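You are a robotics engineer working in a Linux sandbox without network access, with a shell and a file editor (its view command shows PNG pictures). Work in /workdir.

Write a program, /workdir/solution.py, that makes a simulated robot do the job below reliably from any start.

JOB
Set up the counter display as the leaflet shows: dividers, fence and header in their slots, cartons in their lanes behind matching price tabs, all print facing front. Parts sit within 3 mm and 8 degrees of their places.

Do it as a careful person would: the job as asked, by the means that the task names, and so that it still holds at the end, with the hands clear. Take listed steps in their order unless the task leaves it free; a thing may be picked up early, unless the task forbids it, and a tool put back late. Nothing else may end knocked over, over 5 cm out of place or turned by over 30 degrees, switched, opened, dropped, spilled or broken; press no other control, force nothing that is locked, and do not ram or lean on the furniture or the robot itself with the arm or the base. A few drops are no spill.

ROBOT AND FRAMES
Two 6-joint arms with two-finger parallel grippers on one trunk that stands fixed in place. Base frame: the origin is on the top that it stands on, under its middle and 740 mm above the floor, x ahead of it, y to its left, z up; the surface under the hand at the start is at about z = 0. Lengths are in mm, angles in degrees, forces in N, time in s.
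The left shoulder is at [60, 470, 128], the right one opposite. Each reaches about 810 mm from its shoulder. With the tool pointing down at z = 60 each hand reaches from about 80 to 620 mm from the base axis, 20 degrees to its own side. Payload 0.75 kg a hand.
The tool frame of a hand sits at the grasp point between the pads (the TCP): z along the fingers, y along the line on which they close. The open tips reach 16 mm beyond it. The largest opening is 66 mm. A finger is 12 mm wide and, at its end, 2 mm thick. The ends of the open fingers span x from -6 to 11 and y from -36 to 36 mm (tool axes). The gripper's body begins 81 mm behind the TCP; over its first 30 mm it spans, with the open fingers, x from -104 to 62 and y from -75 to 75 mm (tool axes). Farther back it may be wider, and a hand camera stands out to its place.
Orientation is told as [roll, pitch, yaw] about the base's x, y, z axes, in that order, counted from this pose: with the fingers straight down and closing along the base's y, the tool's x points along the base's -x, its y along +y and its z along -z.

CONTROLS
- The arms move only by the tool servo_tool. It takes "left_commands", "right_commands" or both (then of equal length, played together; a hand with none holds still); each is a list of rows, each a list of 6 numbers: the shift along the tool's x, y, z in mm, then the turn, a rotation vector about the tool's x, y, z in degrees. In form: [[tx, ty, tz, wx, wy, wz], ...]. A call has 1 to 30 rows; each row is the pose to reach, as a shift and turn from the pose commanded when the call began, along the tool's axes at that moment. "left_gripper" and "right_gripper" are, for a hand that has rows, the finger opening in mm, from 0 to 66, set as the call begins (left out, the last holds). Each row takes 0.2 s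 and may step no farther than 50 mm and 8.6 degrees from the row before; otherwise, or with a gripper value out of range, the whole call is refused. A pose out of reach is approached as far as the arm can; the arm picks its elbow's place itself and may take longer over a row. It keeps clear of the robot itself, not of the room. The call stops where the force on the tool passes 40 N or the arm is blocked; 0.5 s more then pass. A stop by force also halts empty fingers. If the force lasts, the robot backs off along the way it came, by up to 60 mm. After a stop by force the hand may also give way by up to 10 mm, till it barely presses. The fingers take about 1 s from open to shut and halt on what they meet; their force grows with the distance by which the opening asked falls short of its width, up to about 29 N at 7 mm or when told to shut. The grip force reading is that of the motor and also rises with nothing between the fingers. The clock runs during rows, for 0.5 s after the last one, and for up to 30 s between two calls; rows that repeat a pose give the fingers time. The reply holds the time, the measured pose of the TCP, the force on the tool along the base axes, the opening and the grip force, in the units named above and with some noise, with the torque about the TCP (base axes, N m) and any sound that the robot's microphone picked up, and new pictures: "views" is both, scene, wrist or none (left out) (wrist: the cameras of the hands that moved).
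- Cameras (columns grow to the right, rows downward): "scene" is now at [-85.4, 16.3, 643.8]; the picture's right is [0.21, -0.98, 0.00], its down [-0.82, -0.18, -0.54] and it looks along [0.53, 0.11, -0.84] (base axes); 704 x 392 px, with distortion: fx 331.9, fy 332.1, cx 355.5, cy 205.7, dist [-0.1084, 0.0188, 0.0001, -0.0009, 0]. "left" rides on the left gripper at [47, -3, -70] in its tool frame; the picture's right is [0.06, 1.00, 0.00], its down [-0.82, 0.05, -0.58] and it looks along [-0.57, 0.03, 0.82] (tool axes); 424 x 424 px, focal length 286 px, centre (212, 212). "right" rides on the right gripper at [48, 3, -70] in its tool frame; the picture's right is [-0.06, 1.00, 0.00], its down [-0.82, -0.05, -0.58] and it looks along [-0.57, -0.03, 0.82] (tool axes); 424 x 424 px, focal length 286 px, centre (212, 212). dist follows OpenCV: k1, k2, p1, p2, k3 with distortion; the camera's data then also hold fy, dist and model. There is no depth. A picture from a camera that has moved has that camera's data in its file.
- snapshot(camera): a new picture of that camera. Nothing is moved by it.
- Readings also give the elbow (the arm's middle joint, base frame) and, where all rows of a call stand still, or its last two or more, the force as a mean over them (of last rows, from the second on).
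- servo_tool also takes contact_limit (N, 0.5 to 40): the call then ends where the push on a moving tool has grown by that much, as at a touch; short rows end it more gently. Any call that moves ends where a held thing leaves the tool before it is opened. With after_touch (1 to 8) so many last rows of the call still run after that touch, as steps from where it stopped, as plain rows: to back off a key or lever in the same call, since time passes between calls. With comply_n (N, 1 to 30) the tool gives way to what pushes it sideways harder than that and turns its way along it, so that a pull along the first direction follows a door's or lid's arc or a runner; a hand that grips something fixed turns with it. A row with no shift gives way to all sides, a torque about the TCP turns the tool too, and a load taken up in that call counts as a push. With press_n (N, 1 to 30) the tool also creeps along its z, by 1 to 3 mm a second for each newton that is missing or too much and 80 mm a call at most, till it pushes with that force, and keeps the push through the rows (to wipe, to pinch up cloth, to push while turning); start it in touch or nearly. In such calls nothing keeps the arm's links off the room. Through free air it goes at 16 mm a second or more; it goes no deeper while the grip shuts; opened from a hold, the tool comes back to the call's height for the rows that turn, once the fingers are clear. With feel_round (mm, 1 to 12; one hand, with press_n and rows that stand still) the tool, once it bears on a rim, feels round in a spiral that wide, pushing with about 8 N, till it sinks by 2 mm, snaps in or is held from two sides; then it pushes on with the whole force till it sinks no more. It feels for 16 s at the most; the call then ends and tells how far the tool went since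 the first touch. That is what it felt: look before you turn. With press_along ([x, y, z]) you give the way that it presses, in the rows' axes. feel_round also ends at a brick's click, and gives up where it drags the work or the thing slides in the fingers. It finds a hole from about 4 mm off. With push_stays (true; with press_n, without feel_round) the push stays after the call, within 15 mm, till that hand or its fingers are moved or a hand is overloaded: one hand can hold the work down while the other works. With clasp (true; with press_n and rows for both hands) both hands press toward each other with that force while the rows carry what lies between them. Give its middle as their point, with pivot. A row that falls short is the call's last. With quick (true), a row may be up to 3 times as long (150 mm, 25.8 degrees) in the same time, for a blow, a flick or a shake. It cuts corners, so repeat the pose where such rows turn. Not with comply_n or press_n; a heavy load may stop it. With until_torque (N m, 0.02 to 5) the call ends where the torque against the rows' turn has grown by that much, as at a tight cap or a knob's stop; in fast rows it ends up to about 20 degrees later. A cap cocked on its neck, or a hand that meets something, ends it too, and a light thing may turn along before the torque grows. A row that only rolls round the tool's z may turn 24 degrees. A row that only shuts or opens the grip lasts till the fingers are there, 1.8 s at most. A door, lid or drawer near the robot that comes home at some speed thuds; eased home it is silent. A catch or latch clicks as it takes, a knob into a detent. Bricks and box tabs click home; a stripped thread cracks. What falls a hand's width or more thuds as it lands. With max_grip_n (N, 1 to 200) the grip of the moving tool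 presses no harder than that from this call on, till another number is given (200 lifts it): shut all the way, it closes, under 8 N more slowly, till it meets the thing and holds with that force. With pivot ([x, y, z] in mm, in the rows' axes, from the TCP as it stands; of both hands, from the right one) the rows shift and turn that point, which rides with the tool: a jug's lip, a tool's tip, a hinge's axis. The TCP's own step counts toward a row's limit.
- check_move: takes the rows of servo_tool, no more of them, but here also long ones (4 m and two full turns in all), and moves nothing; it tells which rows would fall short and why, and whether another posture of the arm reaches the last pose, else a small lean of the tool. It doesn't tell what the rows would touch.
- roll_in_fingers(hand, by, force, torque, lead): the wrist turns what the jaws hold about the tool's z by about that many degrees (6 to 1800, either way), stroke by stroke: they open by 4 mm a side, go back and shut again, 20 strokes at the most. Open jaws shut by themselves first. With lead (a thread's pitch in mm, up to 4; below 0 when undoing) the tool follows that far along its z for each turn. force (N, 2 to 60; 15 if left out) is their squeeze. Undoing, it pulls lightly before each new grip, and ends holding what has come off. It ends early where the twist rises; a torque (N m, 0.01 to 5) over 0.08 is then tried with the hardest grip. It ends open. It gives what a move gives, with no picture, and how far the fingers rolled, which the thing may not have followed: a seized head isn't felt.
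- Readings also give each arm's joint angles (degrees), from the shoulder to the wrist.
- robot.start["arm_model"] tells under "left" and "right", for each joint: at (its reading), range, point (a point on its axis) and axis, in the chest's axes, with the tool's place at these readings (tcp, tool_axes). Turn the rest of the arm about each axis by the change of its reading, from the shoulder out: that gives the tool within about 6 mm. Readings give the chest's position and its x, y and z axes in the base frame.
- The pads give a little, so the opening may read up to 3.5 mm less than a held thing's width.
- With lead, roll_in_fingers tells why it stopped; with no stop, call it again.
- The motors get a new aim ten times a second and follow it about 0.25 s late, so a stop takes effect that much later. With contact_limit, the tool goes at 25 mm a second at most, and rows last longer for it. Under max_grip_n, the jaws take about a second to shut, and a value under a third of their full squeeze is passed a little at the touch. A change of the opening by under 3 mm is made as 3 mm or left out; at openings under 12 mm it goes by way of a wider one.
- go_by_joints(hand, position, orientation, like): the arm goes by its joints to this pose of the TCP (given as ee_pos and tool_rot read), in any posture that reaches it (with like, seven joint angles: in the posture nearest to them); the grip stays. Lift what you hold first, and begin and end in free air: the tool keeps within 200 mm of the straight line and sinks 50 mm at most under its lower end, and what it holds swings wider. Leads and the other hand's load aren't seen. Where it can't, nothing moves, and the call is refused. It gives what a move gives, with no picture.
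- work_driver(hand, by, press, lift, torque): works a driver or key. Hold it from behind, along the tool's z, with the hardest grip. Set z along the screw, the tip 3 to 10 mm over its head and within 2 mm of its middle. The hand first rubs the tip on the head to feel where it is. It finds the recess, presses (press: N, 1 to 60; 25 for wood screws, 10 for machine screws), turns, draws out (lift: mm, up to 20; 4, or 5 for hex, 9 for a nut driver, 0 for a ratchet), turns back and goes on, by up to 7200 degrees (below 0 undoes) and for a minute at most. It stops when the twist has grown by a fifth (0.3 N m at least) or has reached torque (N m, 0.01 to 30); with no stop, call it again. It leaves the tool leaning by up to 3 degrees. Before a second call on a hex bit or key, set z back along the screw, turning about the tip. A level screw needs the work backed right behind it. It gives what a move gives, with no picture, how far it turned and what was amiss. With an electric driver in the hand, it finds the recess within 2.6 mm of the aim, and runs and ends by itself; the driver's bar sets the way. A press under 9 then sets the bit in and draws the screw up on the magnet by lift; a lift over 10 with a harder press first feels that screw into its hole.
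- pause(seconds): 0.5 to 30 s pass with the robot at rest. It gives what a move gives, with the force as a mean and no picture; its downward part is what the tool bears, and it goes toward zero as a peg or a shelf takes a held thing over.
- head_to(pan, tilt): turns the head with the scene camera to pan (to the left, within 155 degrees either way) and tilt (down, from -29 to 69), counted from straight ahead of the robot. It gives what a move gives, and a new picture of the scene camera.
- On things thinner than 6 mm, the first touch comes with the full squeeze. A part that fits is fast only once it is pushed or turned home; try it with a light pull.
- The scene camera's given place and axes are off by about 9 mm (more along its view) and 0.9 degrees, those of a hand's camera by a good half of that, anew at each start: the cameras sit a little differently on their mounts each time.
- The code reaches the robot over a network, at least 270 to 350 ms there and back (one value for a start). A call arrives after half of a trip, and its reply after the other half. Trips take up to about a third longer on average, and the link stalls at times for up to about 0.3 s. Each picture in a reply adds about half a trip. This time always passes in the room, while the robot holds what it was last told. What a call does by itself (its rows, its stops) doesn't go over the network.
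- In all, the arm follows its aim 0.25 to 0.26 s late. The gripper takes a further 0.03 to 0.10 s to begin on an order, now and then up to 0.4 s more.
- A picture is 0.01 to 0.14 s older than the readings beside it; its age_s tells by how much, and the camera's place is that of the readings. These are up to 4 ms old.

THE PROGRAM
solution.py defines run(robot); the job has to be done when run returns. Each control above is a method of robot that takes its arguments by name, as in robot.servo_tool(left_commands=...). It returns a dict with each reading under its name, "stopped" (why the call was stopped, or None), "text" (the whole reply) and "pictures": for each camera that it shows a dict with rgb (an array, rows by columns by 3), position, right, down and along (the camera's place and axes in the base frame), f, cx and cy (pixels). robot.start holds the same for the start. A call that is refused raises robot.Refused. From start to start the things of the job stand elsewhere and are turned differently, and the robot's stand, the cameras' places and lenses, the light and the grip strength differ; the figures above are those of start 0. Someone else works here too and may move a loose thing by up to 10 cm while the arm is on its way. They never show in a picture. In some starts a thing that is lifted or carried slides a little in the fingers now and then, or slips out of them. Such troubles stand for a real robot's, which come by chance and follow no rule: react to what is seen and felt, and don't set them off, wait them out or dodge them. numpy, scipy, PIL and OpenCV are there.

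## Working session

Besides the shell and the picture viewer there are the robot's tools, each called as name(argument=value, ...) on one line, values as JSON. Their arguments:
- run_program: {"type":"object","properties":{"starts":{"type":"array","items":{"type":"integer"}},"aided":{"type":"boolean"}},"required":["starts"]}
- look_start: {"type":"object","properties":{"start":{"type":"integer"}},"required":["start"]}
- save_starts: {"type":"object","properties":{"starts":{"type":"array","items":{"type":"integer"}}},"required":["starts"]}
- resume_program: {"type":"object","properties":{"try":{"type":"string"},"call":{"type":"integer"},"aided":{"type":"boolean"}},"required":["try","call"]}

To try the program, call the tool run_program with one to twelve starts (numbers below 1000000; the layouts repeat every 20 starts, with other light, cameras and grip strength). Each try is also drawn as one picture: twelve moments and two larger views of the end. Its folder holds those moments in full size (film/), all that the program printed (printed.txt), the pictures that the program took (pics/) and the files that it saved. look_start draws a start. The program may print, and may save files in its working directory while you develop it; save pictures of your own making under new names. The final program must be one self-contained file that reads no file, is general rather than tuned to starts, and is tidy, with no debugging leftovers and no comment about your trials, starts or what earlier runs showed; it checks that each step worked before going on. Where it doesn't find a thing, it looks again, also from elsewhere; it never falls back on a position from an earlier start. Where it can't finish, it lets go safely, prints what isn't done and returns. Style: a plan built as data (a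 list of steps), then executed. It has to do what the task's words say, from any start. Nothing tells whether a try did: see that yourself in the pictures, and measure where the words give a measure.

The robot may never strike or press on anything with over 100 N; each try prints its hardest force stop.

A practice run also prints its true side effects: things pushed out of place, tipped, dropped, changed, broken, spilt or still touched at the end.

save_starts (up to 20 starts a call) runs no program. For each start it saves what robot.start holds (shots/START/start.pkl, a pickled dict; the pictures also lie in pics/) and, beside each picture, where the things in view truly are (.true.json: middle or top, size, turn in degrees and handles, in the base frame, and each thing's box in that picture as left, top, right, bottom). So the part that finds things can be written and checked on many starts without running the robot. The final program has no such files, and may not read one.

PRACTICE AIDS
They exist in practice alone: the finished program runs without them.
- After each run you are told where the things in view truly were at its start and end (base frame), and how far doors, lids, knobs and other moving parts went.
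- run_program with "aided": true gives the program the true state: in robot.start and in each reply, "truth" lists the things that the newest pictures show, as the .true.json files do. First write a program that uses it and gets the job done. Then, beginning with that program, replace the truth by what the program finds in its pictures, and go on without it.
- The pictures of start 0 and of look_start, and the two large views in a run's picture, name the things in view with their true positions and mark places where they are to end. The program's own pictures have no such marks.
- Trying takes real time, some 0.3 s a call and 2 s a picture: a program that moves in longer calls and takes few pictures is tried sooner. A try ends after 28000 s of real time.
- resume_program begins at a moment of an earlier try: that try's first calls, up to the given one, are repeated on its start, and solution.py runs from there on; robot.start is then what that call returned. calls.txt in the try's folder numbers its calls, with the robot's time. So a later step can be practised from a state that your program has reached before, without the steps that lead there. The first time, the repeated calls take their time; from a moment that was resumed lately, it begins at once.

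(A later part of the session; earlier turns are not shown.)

```bash
cd /workdir; cat src/a_job.py src/e_arm.py
```

```text
"""Sets up the counter display that the leaflet shows, with two arms.

Everything in the room is modelled as boxes. The head camera finds the tray and the loose parts; each arm then
learns its own errors from pictures of the tray. A part is looked at closely before it is gripped, measured again
in the hand over its place while the other hand's camera watches, eased in by feel, and checked when it stands free.

Lengths are in mm and angles in degrees. A pose is a 4 x 4 matrix, in the base frame unless said otherwise.
"""
import itertools
from collections import Counter, namedtuple
from contextlib import suppress
from functools import cached_property, lru_cache, partial

import cv2
import numpy as np
from numpy.linalg import inv, norm
from scipy import ndimage
from scipy.spatial.transform import Rotation

# ------------------------------------------------------------------------------------------------------- the job

# A part's own frame is in its middle; its print faces -x and z is up. Bite is how far down the fingers take it.
Kind = namedtuple('Kind', 'name size colour bite')
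DIVIDER = Kind('divider', (3, 143, 36), 'white', 22)
FENCE = Kind('fence', (3, 196, 36), 'red', 18)
HEADER = Kind('header', (3, 196, 140), 'yellow', 27)
ORANGE_TAB = Kind('orange tab', (3, 38, 32), 'orange', 16)
TEAL_TAB = Kind('teal tab', (3, 38, 32), 'teal', 16)
PURPLE_TAB = Kind('purple tab', (3, 38, 32), 'purple', 16)
PEGS = Kind('peg carton', (39, 54, 58), 'orange', 17)
STRAWS = Kind('straw carton', (59, 39, 95), 'teal', 24)
LIGHTS = Kind('tea light carton', (39, 54, 58), 'purple', 17)

# A step puts one part at x, y and yaw in the tray's frame. Its gates are the rims that the part has to pass on
# the way down: the rim's height over the tray's floor, and how far along x the part keeps off its place there.
Step = namedtuple('Step', 'kind x y yaw gates')
COMB, FENCE_POST, HEADER_POST, CLIP, LANE, ROW = 13.7, 20.0, 40.0, 12.7, 36.0, 58.0
# The cartons at the ends of a lane go in first and close to its ends, which leaves the last one the most room.
ROW_OF_THREE = ((41.2, ((LANE, -6),)), (-41.2, ((LANE, 6),)), (0.5, ((ROW, -0.3), (LANE, -0.3))))
PLAN = [
    *[Step(DIVIDER, 0, y, 90, ((COMB, 0),)) for y in (82.5, 22.5, -22.5, -82.5)],
    Step(FENCE, -81.25, 0, 0, ((FENCE_POST, 0),)),
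    Step(PURPLE_TAB, -103.3, -52.5, 0, ((CLIP, 0),)),
    Step(TEAL_TAB, -103.3, 0, 0, ((CLIP, 0),)),
    Step(ORANGE_TAB, -103.3, 52.5, 0, ((CLIP, 0),)),
    *[Step(LIGHTS, x, -52.5, 0, gates) for x, gates in ROW_OF_THREE],
    *[Step(PEGS, x, 52.5, 0, gates) for x, gates in ROW_OF_THREE],
    Step(STRAWS, 31.2, 0, 0, ((ROW, -6), (LANE, -6))),
    Step(STRAWS, -29.8, 0, 0, ((STRAWS.size[2], -7), (LANE, -5), (COMB, 1.5))),
    Step(HEADER, 82.3, 0, 0, ((HEADER_POST, 0),)),
]
SPARE_SLOT = PLAN[0]._replace(y=52.5)  # where a divider can wait for the other arm


class Setback(Exception):
    """Something did not go as planned; the step is tried again from a fresh look."""


class Slip(Setback):
    """A part has left the fingers."""

    def __init__(self, part):
        super().__init__(f'the {part.kind.name} slipped out of the fingers')
        self.part = part


# --------------------------------------------------------------------------------------------------------- poses

def shift(x, y, z):
    T = np.eye(4)
    T[:3, 3] = x, y, z
    return T


def turn(axis, angle):
    """Turn about the axis 'x', 'y' or 'z'."""
    i, j = {'x': (1, 2), 'y': (2, 0), 'z': (0, 1)}[axis]
    T = np.eye(4)
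    T[i, i] = T[j, j] = np.cos(np.radians(angle))
    T[j, i] = np.sin(np.radians(angle))
    T[i, j] = -T[j, i]
    return T


def motion(numbers):
    """The pose for a shift and a rotation vector, or the poses for rows of them."""
    numbers = np.asarray(numbers, float)
    T = np.tile(np.eye(4), numbers.shape[:-1] + (1, 1))
    T[..., :3, 3] = numbers[..., :3]
    T[..., :3, :3] = Rotation.from_rotvec(numbers[..., 3:], degrees=True).as_matrix()
    return T


def six(T):
    """Shift and rotation vector of a pose."""
    return np.r_[T[:3, 3], Rotation.from_matrix(T[:3, :3]).as_rotvec(degrees=True)]


def apply(T, points):
    return points @ T[:3, :3].T + T[:3, 3]


def apart(A, B):
    """Distance and angle between two poses."""
    d = six(inv(A) @ B)
    return norm(d[:3]), norm(d[3:])


def up(T, height):
    return shift(0, 0, height) @ T


def turn_of(T):
    """A pose without its shift."""
    return shift(*-T[:3, 3]) @ T


QUARTER_TURNS = motion(np.c_[np.zeros((24, 3)), Rotation.create_group('O').as_rotvec(degrees=True)]).round()


def levelling(T):
    """The quarter turn of a pose's own frame that brings its z nearest to upright."""
    return max(QUARTER_TURNS, key=lambda turned: ((T @ turned)[2, 2], turned.trace()))


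def grid(*ranges):
    """All combinations of values; each range is (reach to either side, step), or 0 for none."""
    axes = [np.arange(-(r[0] // r[1]), r[0] // r[1] + 1) * r[1] if r else [0] for r in ranges]
    return np.stack(np.meshgrid(*axes, indexing='ij'), -1).reshape(-1, len(ranges))


# ---------------------------------------------------------------------------------------------------------- arms

SHOULDERS = {'left': (60, 470, 128), 'right': (60, -470, 128)}
DOWN = turn('y', 180)  # the tool pointing down, with its camera toward the robot
JOINT_AXES = 'zyyzyz'  # waist, shoulder, elbow, forearm roll, wrist pitch, wrist roll
LOWEST, HIGHEST = np.array([-150, -85, 29, -100, 18, -168]), np.array([150, 65, 160, 100, 121, 168])
PLAY = np.array([0.16, 0.7, 0.3, 0.08, 0.08, 0.08])  # by how much a moving joint trails its command
WRIST = np.array([0, 0, -200])  # where its three axes meet, in the tool frame
OPEN = 66
FOREARM = [(-35, 35, -35, 35, -300, 30, 'black')]

# How far off an arm may be: joint zeros, joint gains, sag under weight, the pose of its foot and of its hand.
DOUBT = np.array([[3] * 6, [0.01] * 6, [0.01, 0.1, 0.2, 0.3, 0.2, 0.01], [20, 20, 1.5, 0.3, 0.3, 1],
                  [0.7, 0.7, 0.7, 0.3, 0.3, 0.3]])


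def links(side, angles):
    """Poses of the six joints and of the tool."""
    poses = [shift(*SHOULDERS[side])]
    for axis, angle, offset in zip(JOINT_AXES, angles, (0, 0, (60, 0, 300), (0, 0, 300), 0, 0)):
        poses.append((poses[-1] @ shift(*offset) if offset else poses[-1]) @ turn(axis, angle))
    return poses[1:] + [poses[-1] @ shift(*-WRIST)]


def joint_angles(side, tool):
    """Angles that put the tool at a pose, or stretch the arm toward it."""
    x, y, z = apply(tool, WRIST) - SHOULDERS[side]
    upper, crank = np.hypot(60, 300), np.arctan2(60, 300)
    reach = np.clip(norm([x, y, z]), 10, upper + 299.999)
    bend = np.arccos((reach ** 2 - upper ** 2 - 300 ** 2) / (600 * upper))
    lean = np.arctan2(np.hypot(x, y), z) - np.arccos((reach ** 2 + upper ** 2 - 300 ** 2) / (2 * upper * reach))
    waist, shoulder, elbow = np.degrees([np.arctan2(y, x), lean - crank, bend + crank])
    M = inv(turn('z', waist) @ turn('y', shoulder + elbow)) @ tool
    wrist = np.arctan2(M[1, 2], M[0, 2]), np.arccos(M[2, 2].clip(-1, 1)), np.arctan2(M[2, 1], -M[2, 0])
    return np.array([waist, shoulder, elbow, *np.degrees(wrist)])


def error_terms(side, angles):
    """What each joint's zero, gain and sag are multiplied by."""
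    poses = links(side, angles)
    centres = np.array([(poses[1] + poses[2]) / 2, (poses[2] + poses[3]) / 2, poses[5] @ shift(0, 0, 80)])[:, :3, 3]
    torques = [np.cross((centres[first:] - T[:3, 3]).sum(0), (0, 0, -0.009)) @ T[:3, 'xyz'.index(axis)]
               for T, axis, first in zip(poses, JOINT_AXES, (0, 0, 1, 1, 2, 2))]
    return np.array([np.ones(6), angles - (0, 15, 80, 0, 80, 0), torques])


@lru_cache
def hand_shell(gap):
    return Body(hand_boxes(gap), np.eye(4)).shell


def clearance(points, obstacles, limit=30):
    return min(body.distance(points, limit) for body in obstacles)


def width_in(part, grip):
    return part.kind.size[np.abs(grip[:3, 1]).argmax()]


class Arm:
    """One arm: its motors, a model of its errors learnt from pictures, and what it holds."""

    def __init__(self, robot, side):
        self.robot, self.side = robot, side
        self.inward = -1 if side == 'left' else 1
        self.note(robot.start)
        self.aim = self.reading  # the pose last commanded
        self.slack = np.zeros(6)  # command less reading, for joints in the middle of their play
        self.told_mount = self.mount = inv(self.reading) @ camera_pose(robot.start['pictures'][side])
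        self.errors = np.zeros_like(DOUBT)
        self.patch = np.eye(4)  # what the model left over at the last sighting
        self.sightings = []
        self.white = None  # how its camera shows white
        self.load, self.grip = None, None  # the part held, and the tool's pose in that part's frame
        self.forearm = Body(FOREARM, np.eye(4)).shell

    def note(self, reply):
        roll, pitch, yaw = reply[self.side + '_tool_rot']
        self.reading = shift(*reply[self.side + '_ee_pos']) @ turn('z', yaw) @ turn('y', pitch) @ turn('x', roll) @ DOWN
        self.angles = joint_angles(self.side, self.reading)
        self.gap, self.force = reply[self.side + '_finger_gap'], np.array(reply[self.side + '_ft_force'])

    # The model of its errors

    def foot(self):
        return shift(*SHOULDERS[self.side]) @ motion(self.errors[3]) @ inv(shift(*SHOULDERS[self.side]))

    def tool(self, angles=None):
        """Where the tool truly is at these motor angles, or now."""
        angles = self.angles if angles is None else angles
        angles = angles + (self.errors[:3] * error_terms(self.side, angles)).sum(0)
        return self.patch @ self.foot() @ links(self.side, angles)[-1] @ motion(self.errors[4])

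    def solve(self, tool):
        """Motor angles that truly put the tool at a pose, or None if it is out of reach."""
        angles = joint_angles(self.side, inv(self.patch @ self.foot()) @ tool @ inv(motion(self.errors[4])))
        motors = angles - (self.errors[:3] * error_terms(self.side, angles - self.errors[0])).sum(0)
        return motors if angles[2] > 20 and ((motors > LOWEST) & (motors < HIGHEST)).all() else None

    def learn(self, angles, tool, information):
        """Fits the model to all sightings of the tool; information is that of this one, in the tool's axes."""
        spread = inv(information + 1e-4 * np.eye(6)) + np.diag([0.3, 0.3, 0.3, 0.1, 0.1, 0.1]) ** 2
        self.sightings.append((angles, error_terms(self.side, angles), tool, inv(spread)))
        for _ in range(3 if len(self.sightings) < 12 else 1):
            normal, pull = np.diag(DOUBT.ravel() ** -2), -self.errors.ravel() / DOUBT.ravel() ** 2
            foot, hand = self.foot(), motion(self.errors[4])
            for motors, terms, seen, weight in self.sightings:
                poses = foot @ links(self.side, motors + (self.errors[:3] * terms).sum(0))
                back = inv(poses[-1] @ hand)
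                turns = [(back @ T, 'xyz'.index(axis)) for T, axis in zip(poses, JOINT_AXES)]
                base = back @ foot @ shift(*SHOULDERS[self.side])
                turns += [(base, axis) for axis in range(3)]
                axes, points = (np.array([T[:3, axis if k else 3] for T, axis in turns]) for k in (1, 0))
                spins = np.c_[np.radians(np.cross(points, axes)), axes].T
                slopes = np.hstack([*(spins[:, :6] * row for row in terms), np.r_[base[:3, :3], np.zeros((3, 3))],
                                    spins[:, 6:], np.eye(6)])
                miss = six(back @ seen)
                weight = weight / (1 + miss @ weight @ miss / 25) if len(self.sightings) > 12 else weight
                normal += slopes.T @ weight @ slopes
                pull += slopes.T @ weight @ miss
            self.errors += np.linalg.solve(normal, pull).reshape(DOUBT.shape)
        self.patch = motion(six(tool @ inv(self.tool(angles)) @ self.patch))

    # Its shape

    def bodies(self, angles=None):
        angles = self.angles if angles is None else angles
        return [Body(hand_boxes(self.gap), self.tool(angles)), Body(FOREARM, links(self.side, angles)[3])]

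    def points(self, angles, gap, load=None, grip=None):
        """Points all over the hand, the forearm and a load."""
        tool = self.tool(angles)
        points = [apply(tool, hand_shell(round(gap))), apply(links(self.side, angles)[3], self.forearm)]
        return np.vstack(points + ([apply(tool @ inv(grip), load.shell)] if load else []))

    def picture(self):
        picture = self.robot.snapshot(camera=self.side)['pictures'][self.side]
        self.reading = camera_pose(picture) @ inv(self.told_mount)
        self.angles = joint_angles(self.side, self.reading)
        return picture

    def view(self, picture, angles=None):
        """A picture of the hand's camera, placed where the model has that camera."""
        view = View(picture, self.tool(angles) @ self.mount)
        hide_fingers(view, self.mount, self.gap)
        return view

    def aimed(self, turned, point, distance):
        """The tool's pose, turned as given, from which its camera looks at a point."""
        return shift(*point - apply(turned @ self.mount, np.array([0, 0, distance]))) @ turned

    # Its moves

    def send(self, poses, **options):
        """Commands tool poses, as the motors read them, row by row."""
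        while poses:
            rows = [six(inv(self.aim) @ pose) for pose in poses[:30]]
            rows = list(itertools.takewhile(lambda row: norm(row[3:]) < 165, rows))
            try:
                reply = self.robot.servo_tool(**{self.side + '_commands': np.array(rows).tolist()}, **options)
            except self.robot.Refused as refusal:
                raise Setback(f'a move was refused: {refusal}')
            self.note(reply)
            self.aim, poses = poses[len(rows) - 1], poses[len(rows):]
            trouble = reply['stopped'] or next((key for key in reply if 'out of reach' in key), None)
            if trouble:
                self.aim = self.reading
            if self.load:
                part, part.pose = self.load, self.tool() @ inv(self.grip)
                if 'left the tool' in str(trouble) or self.gap < 0.3 * width_in(part, self.grip):
                    self.load = None
                    raise Slip(part)
            if trouble:
                raise Setback(f'the {self.side} arm stopped: {trouble}')

    def commands(self, waypoints, pace, ease=False):
        """Poses that lead the joints through waypoints at about pace mm a row, ahead of them by their play."""
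        poses, here = [], self.angles
        for there in waypoints:
            distance, angle = apart(links(self.side, here)[-1], links(self.side, there)[-1])
            count = max(distance / pace, angle / 7, np.abs(there - here).max() / 7) * (1.6 if ease else 1)
            shares = np.linspace(0, 1, int(count) + 2)[1:]
            shares = (1 - np.cos(np.pi * shares)) / 2 if ease else shares
            lead = self.slack + PLAY * np.clip((there - here) / 0.05, -1, 1)
            poses += [links(self.side, here + share * (there - here) + lead)[-1] for share in shares]
            here = there
        filled = [self.aim]
        for pose in poses:
            step = six(inv(filled[-1]) @ pose)
            count = int(max(norm(step[:3]) / 46, norm(step[3:]) / 8)) + 1
            filled += [filled[-1] @ motion(step * (i + 1) / count) for i in range(count)]
        return filled[1:]

    def move(self, waypoints, pace, ease=False, free=True, **options):
        """Goes through waypoints of motor angles; a move through free air also tells about the joints' slack."""
        before = ([self.angles] + waypoints)[-2]
        self.send(self.commands(waypoints, pace, ease), **options)
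        if free and norm(self.force) < 10:
            lead = joint_angles(self.side, self.aim) - self.angles - PLAY * np.sign(waypoints[-1] - before)
            self.slack += 0.5 * (lead - self.slack) * (np.abs(waypoints[-1] - before) > 0.05)

    def line(self, goal):
        """Waypoints along the straight way to a pose."""
        start = self.tool()
        step = six(inv(start) @ goal)
        count = int(norm(step[:3]) / 20) + 1
        waypoints = [self.solve(start @ motion(step * (i + 1) / count)) for i in range(count)]
        if any(angles is None for angles in waypoints):
            raise Setback(f"a place is out of the {self.side} arm's reach")
        return waypoints

    def glide(self, goal, pace=4.0, free=True):
        """Goes slowly and straight to a pose."""
        self.move(self.line(goal), pace, free=free)

    def settle(self, goal, within, tries=4):
        """Glides to a pose and corrects till the tool is within so much of it sideways."""
        for _ in range(tries):
            self.glide(goal, 3)
            off = (self.tool() - goal)[:3, 3]
            if off[2] > 3 and self.force[2] > 10:
                raise Setback(f'the {self.side} hand met something on its way down')
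            if np.hypot(*off[:2]) < within and abs(off[2]) < 1.5:
                return

    def feel(self, goal, quick, slow):
        """Creeps to a pose while the wrist sways by two rotation vectors, so that a part finds past a rim."""
        poses = self.commands(self.line(goal), max(apart(self.tool(), goal)[0], 0.1) / 59)
        shares = np.linspace(0, 1, len(poses))[:, None]
        turns = np.sin(42 * shares) * quick + np.sin(15.7 * shares) * slow
        turns *= np.minimum(0.4 + shares, 12 * (1 - shares)).clip(0, 1)
        self.send(list(poses @ shift(*WRIST) @ motion(np.c_[0 * turns, turns]) @ shift(*-WRIST)))

    def set_gap(self, gap, force=200, rows=1):
        self.send([self.aim] * rows, **{self.side + '_gripper': gap, 'max_grip_n': force})

    def raised(self, angles, height):
        """Motor angles with the tool straight above at a height, drawn in as far as the arm's reach needs."""
        tool = self.tool(angles)
        toward = np.r_[SHOULDERS[self.side][:2] - tool[:2, 3], 0]
        for share in np.arange(0, 0.4, 0.02):
            found = self.solve(shift(*share * toward) @ up(tool, height - tool[2, 3]))
            if found is not None:
                return found
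        return angles

    def travel(self, goal, obstacles, margin=14, least=5, **options):
        """Goes to a pose by the lowest way that keeps the hand and its load clear, by the margin if it can."""
        start, end = self.angles, self.solve(goal)
        if end is None:
            raise Setback(f"a place is out of the {self.side} arm's reach")
        gap = max(self.gap, options.get(self.side + '_gripper', 0))

        def room(angles):
            return clearance(self.points(angles, gap, self.load, self.grip), obstacles, margin)

        def tightest(a, b, need):
            count = int(max(apart(self.tool(a), self.tool(b))[0] / 14, np.abs(b - a).max() / 5)) + 2
            spare = 0
            for angles in np.linspace(a, b, count)[1:-1]:
                spare = min(spare, room(angles) - need)
                if spare < least - margin:
                    break
            return spare

        def ways():
            yield [start, end]
            top = max(self.tool(start)[2, 3], goal[2, 3])
            for rise in (0, 20, 45, 75, 110, 150, 200):
                yield [self.raised(start, top + rise), self.raised(end, top + rise)]
            a, b = (self.raised(angles, max(top, 220)) for angles in (start, end))
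            for share in (0.7, 0.4):  # the wrist turns while the arm is swung outward
                yield [a, a * (share, 1, 1, 1, 1, 1), b * (share, 1, 1, 1, 1, 1), b]

        first, last, best = room(start) - 2, room(end) - 2, (-np.inf, None)
        for index, way in enumerate(ways()):
            near = index == 0 and apart(self.tool(start), goal)[0] < 80
            spare = min(*(tightest(a, b, min(first, last) if near else margin) for a, b in zip(way, way[1:])),
                        tightest(start, way[0], first), tightest(way[-1], end, last))
            if spare > best[0]:
                best = spare, way + [end]
            if spare >= 0:
                break
        if best[0] < least - margin:
            raise Setback(f'no clear way for the {self.side} arm')
        waypoints = [b for a, b in zip([start] + best[1], best[1]) if np.abs(b - a).max() > 0.3] or [end]
        self.move(waypoints, 40, ease=True, **options)
```

```bash
cd /workdir; sed -n 1,330p src/f_work.py
```

```text
# ---------------------------------------------------------------------------------------------------------- work

# A leg carries a part with one arm and one grip (the tool's pose in the part's frame) to a stop: a step of the plan,
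# a pose in which the part waits, or None for the other hand.
Leg = namedtuple('Leg', 'part arm grip stop cost')
SURVEY_ORDER = (HEADER, STRAWS, PEGS, LIGHTS, FENCE, DIVIDER, TEAL_TAB, PURPLE_TAB, ORANGE_TAB)
CARTON_GRIP, EDGE_GRIP = 6, 12  # N
RELAY, CROSSWISE = 30, 45  # the costs of a further leg, and of taking a carton by its front and back
RIGHTING_SPOTS = ((170, 0), (200, 170), (200, -170), (330, 250), (330, -250))
PASSING_POSES = [shift(240, 0, 205) @ turn('z', yaw + back) @ turn('y', lean)
                 for yaw in (90, 110, 70) for back in (0, 180) for lean in (35, -35)]
# Ever wider fits of a thin part, each a sigma and the ranges of a search: when it is first seen in the fingers,
# later on, and when it stands free in its slot.
SLID = (16, 1.3), 0, (16, 1.3), 0, (24, 1.5), 0
HELD_FITS = ((4, 0.7, 3, 0.2, 3, 0.3), None), ((10, 0.7, 10, 0.2, 10, 0.3), SLID)
FIRST_FITS = (HELD_FITS[0], ((4, 1.5, 3, 0.5, 3, 1.5), ((4, 2), (2.1, 0.7), (4, 2), 0, (6, 3), (2, 1))),
              ((10, 1.5, 10, 0.5, 10, 1.5), SLID))
FREE_FITS = ((2, 2, 2, 2, 2, 2), None), ((2, 4, 8, 10, 2, 2), (0, (3, 1), (10, 1), (16, 2), 0, 0))
TRIES = 16  # legs and setbacks for one step
GATE_TRIES = 8
ROBOT_BOXES = [(-160, 45, -45, 45, 0, 700, 'black'), (-40, 140, 390, 550, 0, 160, 'black'),
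               (-40, 140, -550, -390, 0, 160, 'black')]


def leaned(yaw, tilt):
    """The tool pointing down, turned by yaw, with its fingers swung by tilt away from its camera."""
    return turn('z', yaw) @ turn('y', -tilt) @ DOWN


def reaching(height, turned):
    """The tool, turned as given, with its pads over the origin and its fingertips down at a height."""
    tips, middle = apply(turned, np.array([(-3, 0, 16), (9, 0, 16)])), apply(turned, np.array([3, 0, 8]))
    return shift(-middle[0], -middle[1], height - tips[:, 2].min()) @ turned


def grips(part, pose):
    """The ways to take a part by the face that is on top in a pose, each with its cost."""
    level = levelling(pose)
    top = part.half @ np.abs(level[:3, 2])
    yaws = {90: 0, -90: 0} if part.thin else {0: 0, 180: 0, 90: CROSSWISE, -90: CROSSWISE}
    for yaw, tilt, sign in itertools.product(yaws, (0, 10, 20, 30, 38, 45, 52), (1, -1)):
        yield (level @ reaching(top - part.kind.bite, leaned(yaw, sign * tilt)),
               yaws[yaw] + 0.3 * tilt + 2 * max(0, tilt - 38))


def edge_grips(part):
    """The ways to pinch a thin part that lies flat by two edges, so that the middle of its top edge stays free."""
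    face = turn('y', np.copysign(90, part.pose[2, 0]))
    ways = ((0, 0), (180, 0)) if part.kind.size[1] < OPEN else itertools.product((90, -90), (48, -48, 62, -62))
    grips = (shift(0, along, 0) @ face @ reaching(1, leaned(yaw, 0)) for yaw, along in ways)
    return [grip for grip in grips if width_in(part, grip) < OPEN]


def level_grips(part):
    """The ways to pinch a fallen thin part by any two edges with the fingertips level, each with its cost."""
    for axis, sign, share, tilt in itertools.product((1, 2), (1, -1), (0, 0.4, -0.4, 0.75, -0.75), (0, 20, -20)):
        across = sign * part.half[axis] * part.pose[:3, axis]
        x, y, z = part.pose[:3, 3] + share * part.half[3 - axis] * part.pose[:3, 3 - axis]
        turned = leaned(np.degrees(np.arctan2(-across[0], across[1])), tilt)
        if part.kind.size[axis] < OPEN:
            yield (inv(part.pose) @ shift(x, y, 0) @ reaching(z - abs(across[2]) + 1, turned),
                   8 * abs(share) + 0.2 * abs(tilt))


def is_by_edges(part, grip):
    return part.thin and width_in(part, grip) > min(part.kind.size)


def cheapest(legs):
    return min(legs, key=lambda leg: leg.cost, default=None)


def space_between(part, other):
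    return part.distance(apply(other.pose, other.shell), 100)


def standing_ranges(part):
    """How far to search for a part that stands upright."""
    return (12, 1.2), (12, 1.2), 0, 0, 0, (3, 1) if max(part.kind.size) > 100 else (40, 4)


def shows_print(part, grip):
    """Whether the hand's camera looks down on the print on a carton's top in this grip."""
    return not part.thin and grip[2, 2] < -0.7 and grip[2, 0] > -0.4


def backed(tool, distance):
    """A pose above a tool's, as straight above as it can be without a shift along the line on which it closes."""
    way = (0, 0, 1) - tool[:3, 1] * tool[2, 1]
    return shift(*distance * way / norm(way)) @ tool


def sways(part, grip, size):
    """Turns about the wrist that sway a part's foot by size, across and along."""
    foot = apply(inv(grip), part.half * (0, 0, -1)) - WRIST
    return np.degrees(np.cross(foot, grip[:2, :3]) / (foot @ foot)) * [[size], [0.8 * size]]


class Workshop:
    """What is known of the room, and the work that the two arms do in it."""

    def __init__(self, robot):
        self.robot = robot
        self.arms = [Arm(robot, side) for side in ('left', 'right')]
        somewhere = shift(330, 0, FLOOR)
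        self.tray, self.board, self.table, self.leaflet = (
            Body(boxes, somewhere) for boxes in (tray_boxes(), BOARD_BOXES, TABLE_BOXES, LEAFLET_BOXES))
        self.trunk = Body(ROBOT_BOXES, np.eye(4))
        self.racks, self.loose, self.placed = [], [], {}
        self.head_pose, self.head_white = None, None
        self.ready = False
        self.leg = None  # the one under way
        self.setbacks = 0  # in the present step
        self.misses = []  # the tool's poses for the attempts to pick something up since the last one that worked

    def other(self, arm):
        return self.arms[1 - self.arms.index(arm)]

    def things(self):
        return [self.table, self.board, self.tray, *self.racks, *self.loose, *self.placed.values()]

    def obstacles(self, but=None):
        return [body for body in self.things() if body is not but] + [self.leaflet, self.trunk]

    def neighbours(self, part):
        return [body for body in self.obstacles(part) if body not in (self.table, self.board)]

    def scene(self, arm):
        """All that an arm's camera may see."""
        return self.things() + self.other(arm).bodies()

    def ground(self, point):
        """Height of what lies under a point; None outside the work area."""
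        x, y, _ = apply(inv(self.tray.pose), point)
        if not (-330 < x < BOARD[1] + 45 and -600 < y < 600):
            return None
        if -112 < x < 92 and abs(y) < 108:
            return FLOOR
        return MAT if BOARD[0] < x < BOARD[1] and BOARD[2] < y < BOARD[3] else 0

    def resting(self, part, spot, turned=np.eye(4)):
        """The pose in which a part, turned as given, touches the ground at a spot."""
        ground = self.ground(np.r_[spot[:2], 0]) or 0
        return shift(*spot[:2], ground + np.abs(turned[2, :3]) @ part.half) @ turn_of(turned)

    def pose_of(self, stop):
        if not isinstance(stop, Step):
            return stop
        return self.tray.pose @ shift(stop.x, stop.y, stop.kind.size[2] / 2) @ turn('z', stop.yaw)

    def tray_in(self, view, doubt, ranges=None):
        """Where a view shows the tray, and how well."""
        tray = Body(tray_boxes(), self.tray.pose)
        bodies = [tray if body is self.tray else body for body in self.things()]
        fit = fit_body(tray, [view], bodies, tray.pose, (doubt, doubt, 0.01, 0.01, 0.01, doubt / 2), ranges)
        return tray.pose, fit

    def move_tray(self, pose):
        """Takes note that the tray has slid, with all that stands in it."""
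        x, y, _, _, _, yaw = six(inv(self.tray.pose) @ pose)
        change = self.tray.pose @ shift(x, y, 0) @ turn('z', yaw) @ inv(self.tray.pose)
        for body in [self.tray, *self.placed.values(), *filter(self.in_tray, self.lying_about())]:
            body.pose = motion(six(change @ body.pose))

    def in_tray(self, part):
        return self.ground(part.pose[:3, 3]) == FLOOR

    def lying_about(self, kind=None):
        """The loose parts that no hand holds."""
        return [part for part in self.loose if kind in (None, part.kind) and not self.holder(part)]

    def holder(self, part):
        return next((arm for arm in self.arms if arm.load is part), None)

    def travel(self, arm, goal, **options):
        arm.travel(goal, self.obstacles(arm.load) + self.other(arm).bodies(), **options)

    def has_room(self, arm, goal, margin, gap=OPEN):
        """Whether the hand reaches a pose and keeps clear of everything there."""
        angles, other = arm.solve(goal), self.other(arm)
        obstacles = self.obstacles() + (other.bodies() if other.load else [])
        return angles is not None and clearance(arm.points(angles, gap), obstacles, margin) >= margin

    def park(self, arm):
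        goal = shift(260, -420 * arm.inward, 240) @ DOWN
        if apart(arm.tool(), goal)[0] > 30:
            self.travel(arm, goal, least=-20)

    def make_way(self, arm, part=None):
        """Parks the other arm, unless it holds out the part."""
        if not (part and self.other(arm).load is part):
            self.park(self.other(arm))

    # Getting to know the room

    def prepare(self):
        for arm in self.arms:
            high = arm.raised(arm.angles, max(240, arm.reading[2, 3]))
            arm.move([high, arm.solve(shift(260, -420 * arm.inward, 240) @ DOWN)], 40, ease=True,
                     **{arm.side + '_gripper': OPEN})
        self.find_tray()
        self.look_around()
        for arm in self.arms:
            self.calibrate(arm)
            self.park(arm)
        self.trunk.pose = shift(*np.mean([arm.errors[3, :3] for arm in self.arms], 0))
        self.ready = True

    def find_tray(self):
        x, _, z = self.robot.start['pictures']['scene']['position']
        tilt = np.degrees(np.arctan2(z, 330 - x))
        furniture = [self.table, self.board, self.tray]
        for pan, more in ((0, 0), (0, 8), (20, 0), (-20, 0)):
            picture = self.robot.head_to(pan=pan, tilt=float(min(tilt + more, 68)))['pictures']['scene']
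            view, middle = View(picture, camera_pose(picture)), shift(330, 0, FLOOR)
            for body in furniture:
                body.pose = middle
            move = search([view], lambda seen: seen.edges(furniture, [self.tray], 4), middle,
                          ((200, 6), (280, 6), 0, 0, 0, (24, 4)))
            for body in furniture + [self.leaflet]:
                body.pose = move @ middle
            if fit_camera(view, furniture, [self.tray], view.pose, (9, 9, 12, 1, 1, 1)).share > 0.6:
                self.head_pose, self.head_white = view.pose, self.white_in(view)
                return
        raise Setback('the tray was not found')

    def white_in(self, view):
        return np.median(view.read(view.image, view.project(apply(self.tray.pose, grid((45, 5), (70, 5), 0)))[0]), 0)

    def head_view(self):
        view = View(self.robot.snapshot(camera='scene')['pictures']['scene'], self.head_pose)
        hide(view, [body for arm in self.arms for body in arm.bodies()], 6)
        return view

    def look_around(self):
        """Clears the head camera's view, and brings what is known up to date with its picture."""
        for arm in sorted(self.arms, key=lambda arm: arm.tool()[1, 3] * arm.inward):
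            self.park(arm)
        view = self.head_view()
        hide(view, [arm.load for arm in self.arms if arm.load], 6)
        pose, fit = self.tray_in(view, 3)
        if fit.share < 0.45:
            far, wide = self.tray_in(view, 50, ((110, 4), (110, 4), 0, 0, 0, (20, 4)))
            pose, fit = (far, wide) if wide.share > fit.share + 0.2 else (pose, fit)
        if fit.share > 0.45 and max(apart(pose, self.tray.pose)) > 3:
            self.move_tray(pose)
        self.survey(view, self.head_white, anew=True)

    def lacking(self, kind):
        known = self.loose + list(self.placed.values())
        return sum(step.kind is kind for step in PLAN) - sum(part.kind is kind for part in known)

    def forget(self, part):
        self.loose.remove(part)
        self.unrack(part)

    def unrack(self, part):
        """Drops the rack in which a part was thought to stand."""
        self.racks, part.rack = [rack for rack in self.racks if rack is not part.rack], None

    def survey(self, view, white, anew=False):
        """Adds the loose parts that a view shows and that aren't known; anew, it also doubts the known ones."""
        masks = colour_masks(view, white)
        mat = np.array([(x, y, MAT - FLOOR) for x in BOARD[:2] for y in BOARD[2:]]) * (0.98, 0.98, 1)
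        masks['white'] &= outline(view, apply(self.board.pose, mat))
        masks['white'] &= ~outline(view, apply(self.tray.pose, self.tray.shell), 2)
        for kind in SURVEY_ORDER:
            former = [part for part in self.lying_about(kind) if anew and not self.in_tray(part)]
            known = [part for part in self.loose + list(self.placed.values())
                     if part not in former and kind.colour in (part.kind.colour, 'white')]
            found = find_parts(view, masks, kind, known, self.ground, self.lacking(kind) + len(former))
            new = [part for part in found if all(apart(part.pose, old.pose)[0] > 10 for old in former)]
            unseen = {old: absence(view, masks, self.things(), old) * (kind is not DIVIDER) for old in former
                      if all(apart(part.pose, old.pose)[0] > 10 for part in found)}
            for old in sorted(unseen, key=unseen.get, reverse=True):
                if unseen[old] > 0.35 or len(new) > self.lacking(kind):
                    self.forget(old)
            for part in new[:self.lacking(kind)]:
                self.add(part, view)

    def add(self, part, view):
        if part.kind is DIVIDER and part.pose[1, 0] < 0:
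            part.pose = part.pose @ turn('z', 180)
        self.loose.append(part)
        part.doubted = self.ready
        if max(part.kind.size) > 50:
            fit_body(part, [view], self.things(), part.pose, (5, 5, 0.01, 0.01, 0.01, 6))
        if part.thin:
            part.rack = Body(rack_boxes(part), part.pose)
            self.racks.append(part.rack)

    def calibrate(self, arm):
        """Learns an arm's errors from pictures of the tray taken in many postures."""
        postures = ((60, 0, 0, 250), (90, 15, 0, 220), (115, 0, 10, 230), (75, -18, 0, 210), (45, 28, 0, 230),
                    (30, 0, -15, 200), (0, 12, -20, 230), (-20, -5, -10, 220), (55, 5, 20, 190))
        shots = []
        for yaw, tilt, roll, distance in postures:
            turned = turn('z', yaw * arm.inward) @ turn('x', -roll * arm.inward) @ leaned(0, tilt)
            for aside in (25, 60, 95):
                goal = arm.aimed(turned, apply(self.tray.pose, np.array([-10, -aside * arm.inward, 0])), distance)
                if self.has_room(arm, goal, 35):
                    self.travel(arm, goal, margin=35)
                    shots.append((arm.picture(), arm.angles))
                    break
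        arm.mount = fit_mount([picture for picture, _ in shots], arm.gap, arm.mount)
        for picture, angles in shots + shots:
            if any(angles is sighting[0] for sighting in arm.sightings):
                continue
            view = arm.view(picture, angles)
            wide = 4 if arm.sightings else 12
            ranges = (0, 0, (2 * wide, wide), (wide, 0.65), (wide, 0.65), (0.7 * wide, 2.7))
            fit = fit_camera(view, self.things(), [self.tray], arm.tool(angles), (20, 20, 20, 6, 6, 6), ranges)
            if fit.share > 0.5:
                arm.learn(angles, view.pose @ inv(arm.mount), fit.information)
                arm.white = self.white_in(view) if arm.white is None else arm.white
        if len(arm.sightings) < 3:
            raise Setback(f'the {arm.side} camera could not make out the tray')

    def sight(self, arm):
        """A view of an arm's camera near the tray; it corrects the arm's model or, at rest, the tray's pose."""
        view = arm.view(arm.picture())
        hide(view, self.other(arm).bodies(), 2)
        expected = view.pose
        fit = fit_camera(view, self.things(), [self.tray], arm.tool(), (1.2, 1.2, 1.2, 0.3, 0.3, 0.3))
        if fit.share < 0.4 or fit.count < 25:
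            view.pose = expected
        elif np.abs(arm.angles - arm.sightings[-1][0]).max() < 0.1:
            view.pose = expected
            self.move_tray(self.tray_in(view, 1)[0])
        else:
```

```bash
cd /workdir; head -c 2500 runs/022_start340/trace.txt; ls runs/022_start340 runs/022_start340/film runs/022_start340/pics | head -50; cat src/z_dev.py
```

```text
[2 9s] REPLY {'stopped': 'stopped in row 24 (right hand): the arm was blocked; the commanded pose is now the measured one', 'stopped in row 24 (right hand)': 'the arm was blocked; the commanded pose is now the measured one'}
[2 9s] SETBACK the right arm stopped: stopped in row 24 (right hand): the arm was blocked; the commanded pose is now the measured one
[4 11s] SETBACK the right arm stopped: right hand out of reach, approached as far as the arm can
[6 13s] SETBACK the right arm stopped: right hand out of reach, approached as far as the arm can
[8 16s] SETBACK the right arm stopped: right hand out of reach, approached as far as the arm can
[10 18s] SETBACK the right arm stopped: right hand out of reach, approached as far as the arm can
[12 20s] SETBACK the right arm stopped: right hand out of reach, approached as far as the arm can
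[14 22s] SETBACK the right arm stopped: right hand out of reach, approached as far as the arm can
[16 24s] SETBACK the right arm stopped: right hand out of reach, approached as far as the arm can
[18 27s] SETBACK the right arm stopped: right hand out of reach, approached as far as the arm can
[20 29s] SETBACK the right arm stopped: right hand out of reach, approached as far as the arm can
[22 31s] SETBACK the right arm stopped: right hand out of reach, approached as far as the arm can
[24 33s] SETBACK the right arm stopped: right hand out of reach, approached as far as the arm can
[26 36s] SETBACK the right arm stopped: right hand out of reach, approached as far as the arm can
[28 38s] SETBACK the right arm stopped: right hand out of reach, approached as far as the arm can
[30 40s] SETBACK the right arm stopped: right hand out of reach, approached as far as the arm can
[32 42s] SETBACK the right arm stopped: right hand out of reach, approached as far as the arm can
[34 44s] SETBACK the right arm stopped: right hand out of reach, approached as far as the arm can
[36 47s] SETBACK the right arm stopped: right hand out of reach, approached as far as the arm can
[38 49s] SETBACK the right arm stopped: right hand out of reach, approached as far as the arm can
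[40 51s] SETBACK the right arm stopped: right hand out of reach, approached as far as the arm can
[42 54s] SETBACK the right arm stopped: right hand out of reach, approached as far as the arm can
[44 56s] SETBACK the right arm stopped: right hand out of reach, approached as far as the arm can
[46 58s] SETBACK the right arm stopped: right hand out of reach, approached as far as runs/022_start340:
calls.txt
film
film.png
pics
printed.txt
shop10.pkl
shop12.pkl
shop14.pkl
shop16.pkl
shop18.pkl
shop2.pkl
shop20.pkl
shop22.pkl
shop24.pkl
shop26.pkl
shop28.pkl
shop30.pkl
shop32.pkl
shop34.pkl
shop36.pkl
shop38.pkl
shop4.pkl
shop40.pkl
shop42.pkl
shop44.pkl
shop46.pkl
shop48.pkl
shop50.pkl
shop52.pkl
shop54.pkl
shop56.pkl
shop58.pkl
shop6.pkl
shop60.pkl
shop62.pkl
shop64.pkl
shop66.pkl
shop68.pkl
shop70.pkl
shop72.pkl
shop74.pkl
shop76.pkl
shop78.pkl
shop8.pkl
shop80.pkl
shop82.pkl
shop84.pkl
shop86.pkl
shop88.pkl


# ======== development tail ========
import pickle as _pk, time as _time, copy as _copy, os as _os, sys as _sys, traceback as _tb
np.set_printoptions(precision=2, suppress=True, linewidth=200)
_S = dict(n=0, t=0.0, shop=None, k=0, cpu=_time.process_time())
_log = open('trace.txt', 'w', buffering=1)
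def _say(*a): print('[%d %.0fs]' % (_S['n'], _S['t']), *a, file=_log)
class _Proxy:
    def __init__(s, r): s._r = r; s.start = r.start; s.Refused = r.Refused
    def __getattr__(s, name):
        def f(**kw):
            r = getattr(s._r, name)(**kw); _S['n'] += 1; _S['t'] = r.get('time_s', _S['t'])
            extra = {k: v for k, v in r.items() if not k.startswith(('left', 'right', 'chest', 'head', 'time', 'text', 'pictures', 'truth')) and v}
            extra.pop('stops so far', 0)
            if extra: _say('REPLY', extra)
            if 'time_s' in r: _S['last'] = r
            return r
        return f
def _light(b): return dict(low=b.low, high=b.high, colours=b.colours, pose=b.pose.copy(), kind=getattr(b, 'kind', None) and b.kind.name)
def _dump(tag, views, bodies, target, before, args):
    _S['k'] += 1; _os.makedirs('fits', exist_ok=True)
    _pk.dump(dict(tag=tag, n=_S['n'], views=[dict(pose=v.pose, focal=v.focal, centre=v.centre, free=np.packbits(v.free), png=cv2.imencode('.png', v.image.clip(0, 255).round().astype(np.uint8))[1]) for v in views],
                  bodies=[_light(b) for b in bodies], target=[bodies.index(b) for b in target], before=before, args=args), open('fits/%03d.pkl' % _S['k'], 'wb'))
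    return _S['k']
_fb, _fc = fit_body, fit_camera
def fit_body(body, views, bodies, frame, sigma, ranges=None, rating=None):
    T = body.pose; f = _fb(body, views, bodies, frame, sigma, ranges, rating); who = _sys._getframe(1).f_code.co_name
    k = _dump(who, views, bodies, [body], T, (frame, sigma, ranges))
    _say('  #%d body' % k, who, body.kind.name if isinstance(body, Part) else 'tray', '%.2f %d' % f[:2], 'moved', six(inv(frame) @ body.pose @ inv(T) @ frame), 'at', six(inv(_S['shop'].tray.pose) @ body.pose) if isinstance(body, Part) else six(body.pose)); return f
_fp = fit_print
def fit_print(body, view, frame, sigma, ranges):
    T = body.pose; f = _fp(body, view, frame, sigma, ranges); who = _sys._getframe(1).f_code.co_name
    k = _dump(who, [view], _S['shop'].things(), [body], T, (frame, sigma, ranges))
    _say('  #%d body' % k, who, body.kind.name, 'P%.2f' % f[0], 'moved', six(inv(frame) @ body.pose @ inv(T) @ frame), 'at', six(inv(_S['shop'].tray.pose) @ body.pose)); return f
def fit_camera(view, bodies, wanted, frame, sigma, ranges=None):
    T = view.pose; f = _fc(view, bodies, wanted, frame, sigma, ranges); who = _sys._getframe(1).f_code.co_name
    k = _dump(who, [view], bodies, wanted, T, (frame, sigma, ranges))
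    _say('  #%d cam' % k, who, '%.2f %d' % f[:2], six(inv(frame) @ view.pose @ inv(T) @ frame)); return f
def _wrap(cls, name, after):
    old = getattr(cls, name)
    def new(self, *a, **k):
        r = old(self, *a, **k); after(self, r, *a, **k); return r
    setattr(cls, name, new)
def _off(arm, goal): return np.r_[(arm.tool() - goal)[:3, 3], six(arm.tool() @ inv(goal))[3:]]
def _force(arm): return np.array(_S['last'][arm.side + '_ft_force'])
_wrap(Arm, 'settle', lambda s, r, goal, *a, **k: _say('  settle', s.side, _off(s, goal)))
_wrap(Arm, 'feel', lambda s, r, goal, *a, **k: _say('  feel', s.side, _off(s, goal), 'F', _force(s)))
_wrap(Arm, 'glide', lambda s, r, goal, *a, **k: k.get('free', True) or _say('  glide', s.side, _off(s, goal), 'F', _force(s)))
_wrap(Arm, 'set_gap', lambda s, r, *a, **k: _say('  gap', s.side, a, s.gap, _S['last'][s.side + '_grip_force']))
_wrap(Workshop, 'calibrate', lambda s, r, arm: _say('calibrated', arm.side, len(arm.sightings), arm.errors.round(2).tolist(), 'slack', arm.slack))
_wrap(Workshop, 'plan_leg', lambda s, r, part, step: _say('LEG', part.kind.name, r and (r.arm.side, 'final' if r.stop is step else s.pose_of(r.stop)[:3, 3], round(r.cost), 'yaw %.0f tilt %.0f' % (np.degrees(np.arctan2(-r.grip[0, 1], r.grip[1, 1])), np.degrees(np.arcsin(r.grip[2, 0])))), 'cpu %.0f' % (_time.process_time() - _S['cpu'])))
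_wrap(Workshop, '__init__', lambda s, r, robot: _S.update(shop=s))
_si = Setback.__init__
def _plain(o, seen):
    if isinstance(o, (Body, Arm, Workshop)):
        if id(o) not in seen:
            seen[id(o)] = d = {'_class': type(o).__name__}
            d.update({k: _plain(v, seen) for k, v in o.__dict__.items() if k not in ('robot', 'rims', 'shell', 'leg')})
        return seen[id(o)]
    if isinstance(o, Step): return ('Step', PLAN.index(o))
    if isinstance(o, Kind): return ('Kind', o.name)
    if isinstance(o, (list, tuple)): return (list if isinstance(o, list) else tuple)(_plain(x, seen) for x in o)
    if isinstance(o, dict): return {_plain(k, seen): _plain(v, seen) for k, v in o.items()}
    return o
def _save(name): _pk.dump(_plain(_S['shop'], {}), open(name, 'wb'))
def _setback(s, *a): _si(s, *a); _say('SETBACK', *a); _save('shop%d.pkl' % _S['n'])
_wrap(Workshop, 'forget', lambda s, r, part: _say('FORGET', part.kind.name, part.pose[:3, 3], _sys._getframe(2).f_code.co_name))
_wrap(Workshop, 'accept', lambda s, r, part, step: _say('PLACED', PLAN.index(step), part.kind.name, six(inv(s.pose_of(step)) @ part.pose)))
_ff, _nf = fit_fallen, name_faces
def fit_fallen(part, looks, others):
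    looks = list(looks); T = part.pose; r = _ff(part, looks, others)
    k = _dump('fallen', [v for v, _ in looks], others + [part], [part], T, None)
    _say('  #%d fallen' % k, part.kind.name, '%.2f' % r, len(looks), part.pose[:3, 3], part.pose[:3, :3].T.round(2).tolist()); return r
def name_faces(part, looks, bodies):
    _nf(part, looks, bodies); _say('  faces', part.pose[:3, :3].T.round(2).tolist())
_wrap(Workshop, 'righting_leg', lambda s, r, part: _say('RIGHT', part.kind.name, r.arm.side, round(r.cost), r.stop[:3, 3], r.stop[:3, 2], 'tool z', (part.pose @ r.grip)[:3, 2]))
_wrap(Workshop, 'inspect', lambda s, r, part: _say('INSPECTED', part.kind.name, part.pose[:3, 3], part.pose[:3, :3].T.round(2).tolist()))
_wrap(Workshop, 'lifting_leg', lambda s, r, part: _say('LIFT', r.part.kind.name, r.arm.side, round(r.cost), r.stop is None or r.stop[:3, 3], r.grip[:3, 3], r.grip[:3, 1], len(s.misses)))
_wrap(Workshop, 'hold_out', lambda s, r, arm: _say('HELD OUT', arm.side, arm.gap))
_wrap(Workshop, 'pick', lambda s, r, leg: _say('PICKED', leg.part.kind.name, leg.arm.side, leg.arm.gap, leg.stop is None))
_ps = print_side
def print_side(*a):
    r = _ps(*a); _say('  print side', r); return r
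_wrap(Workshop, 'look_around', lambda s, r: _save('shop%d.pkl' % _S['n']))
Setback.__init__ = _setback
_run = run
def run(robot):
    t = _time.time()
    try: _run(_Proxy(robot))
    finally:
        print('cpu %.0f real %.0f' % (_time.process_time() - _S['cpu'], _time.time() - t))
        _pk.dump(dict(tray=_S['shop'].tray.pose, arms=[(a.side, a.sightings, a.errors, a.mount) for a in _S['shop'].arms]), open('state.pkl', 'wb'))
```

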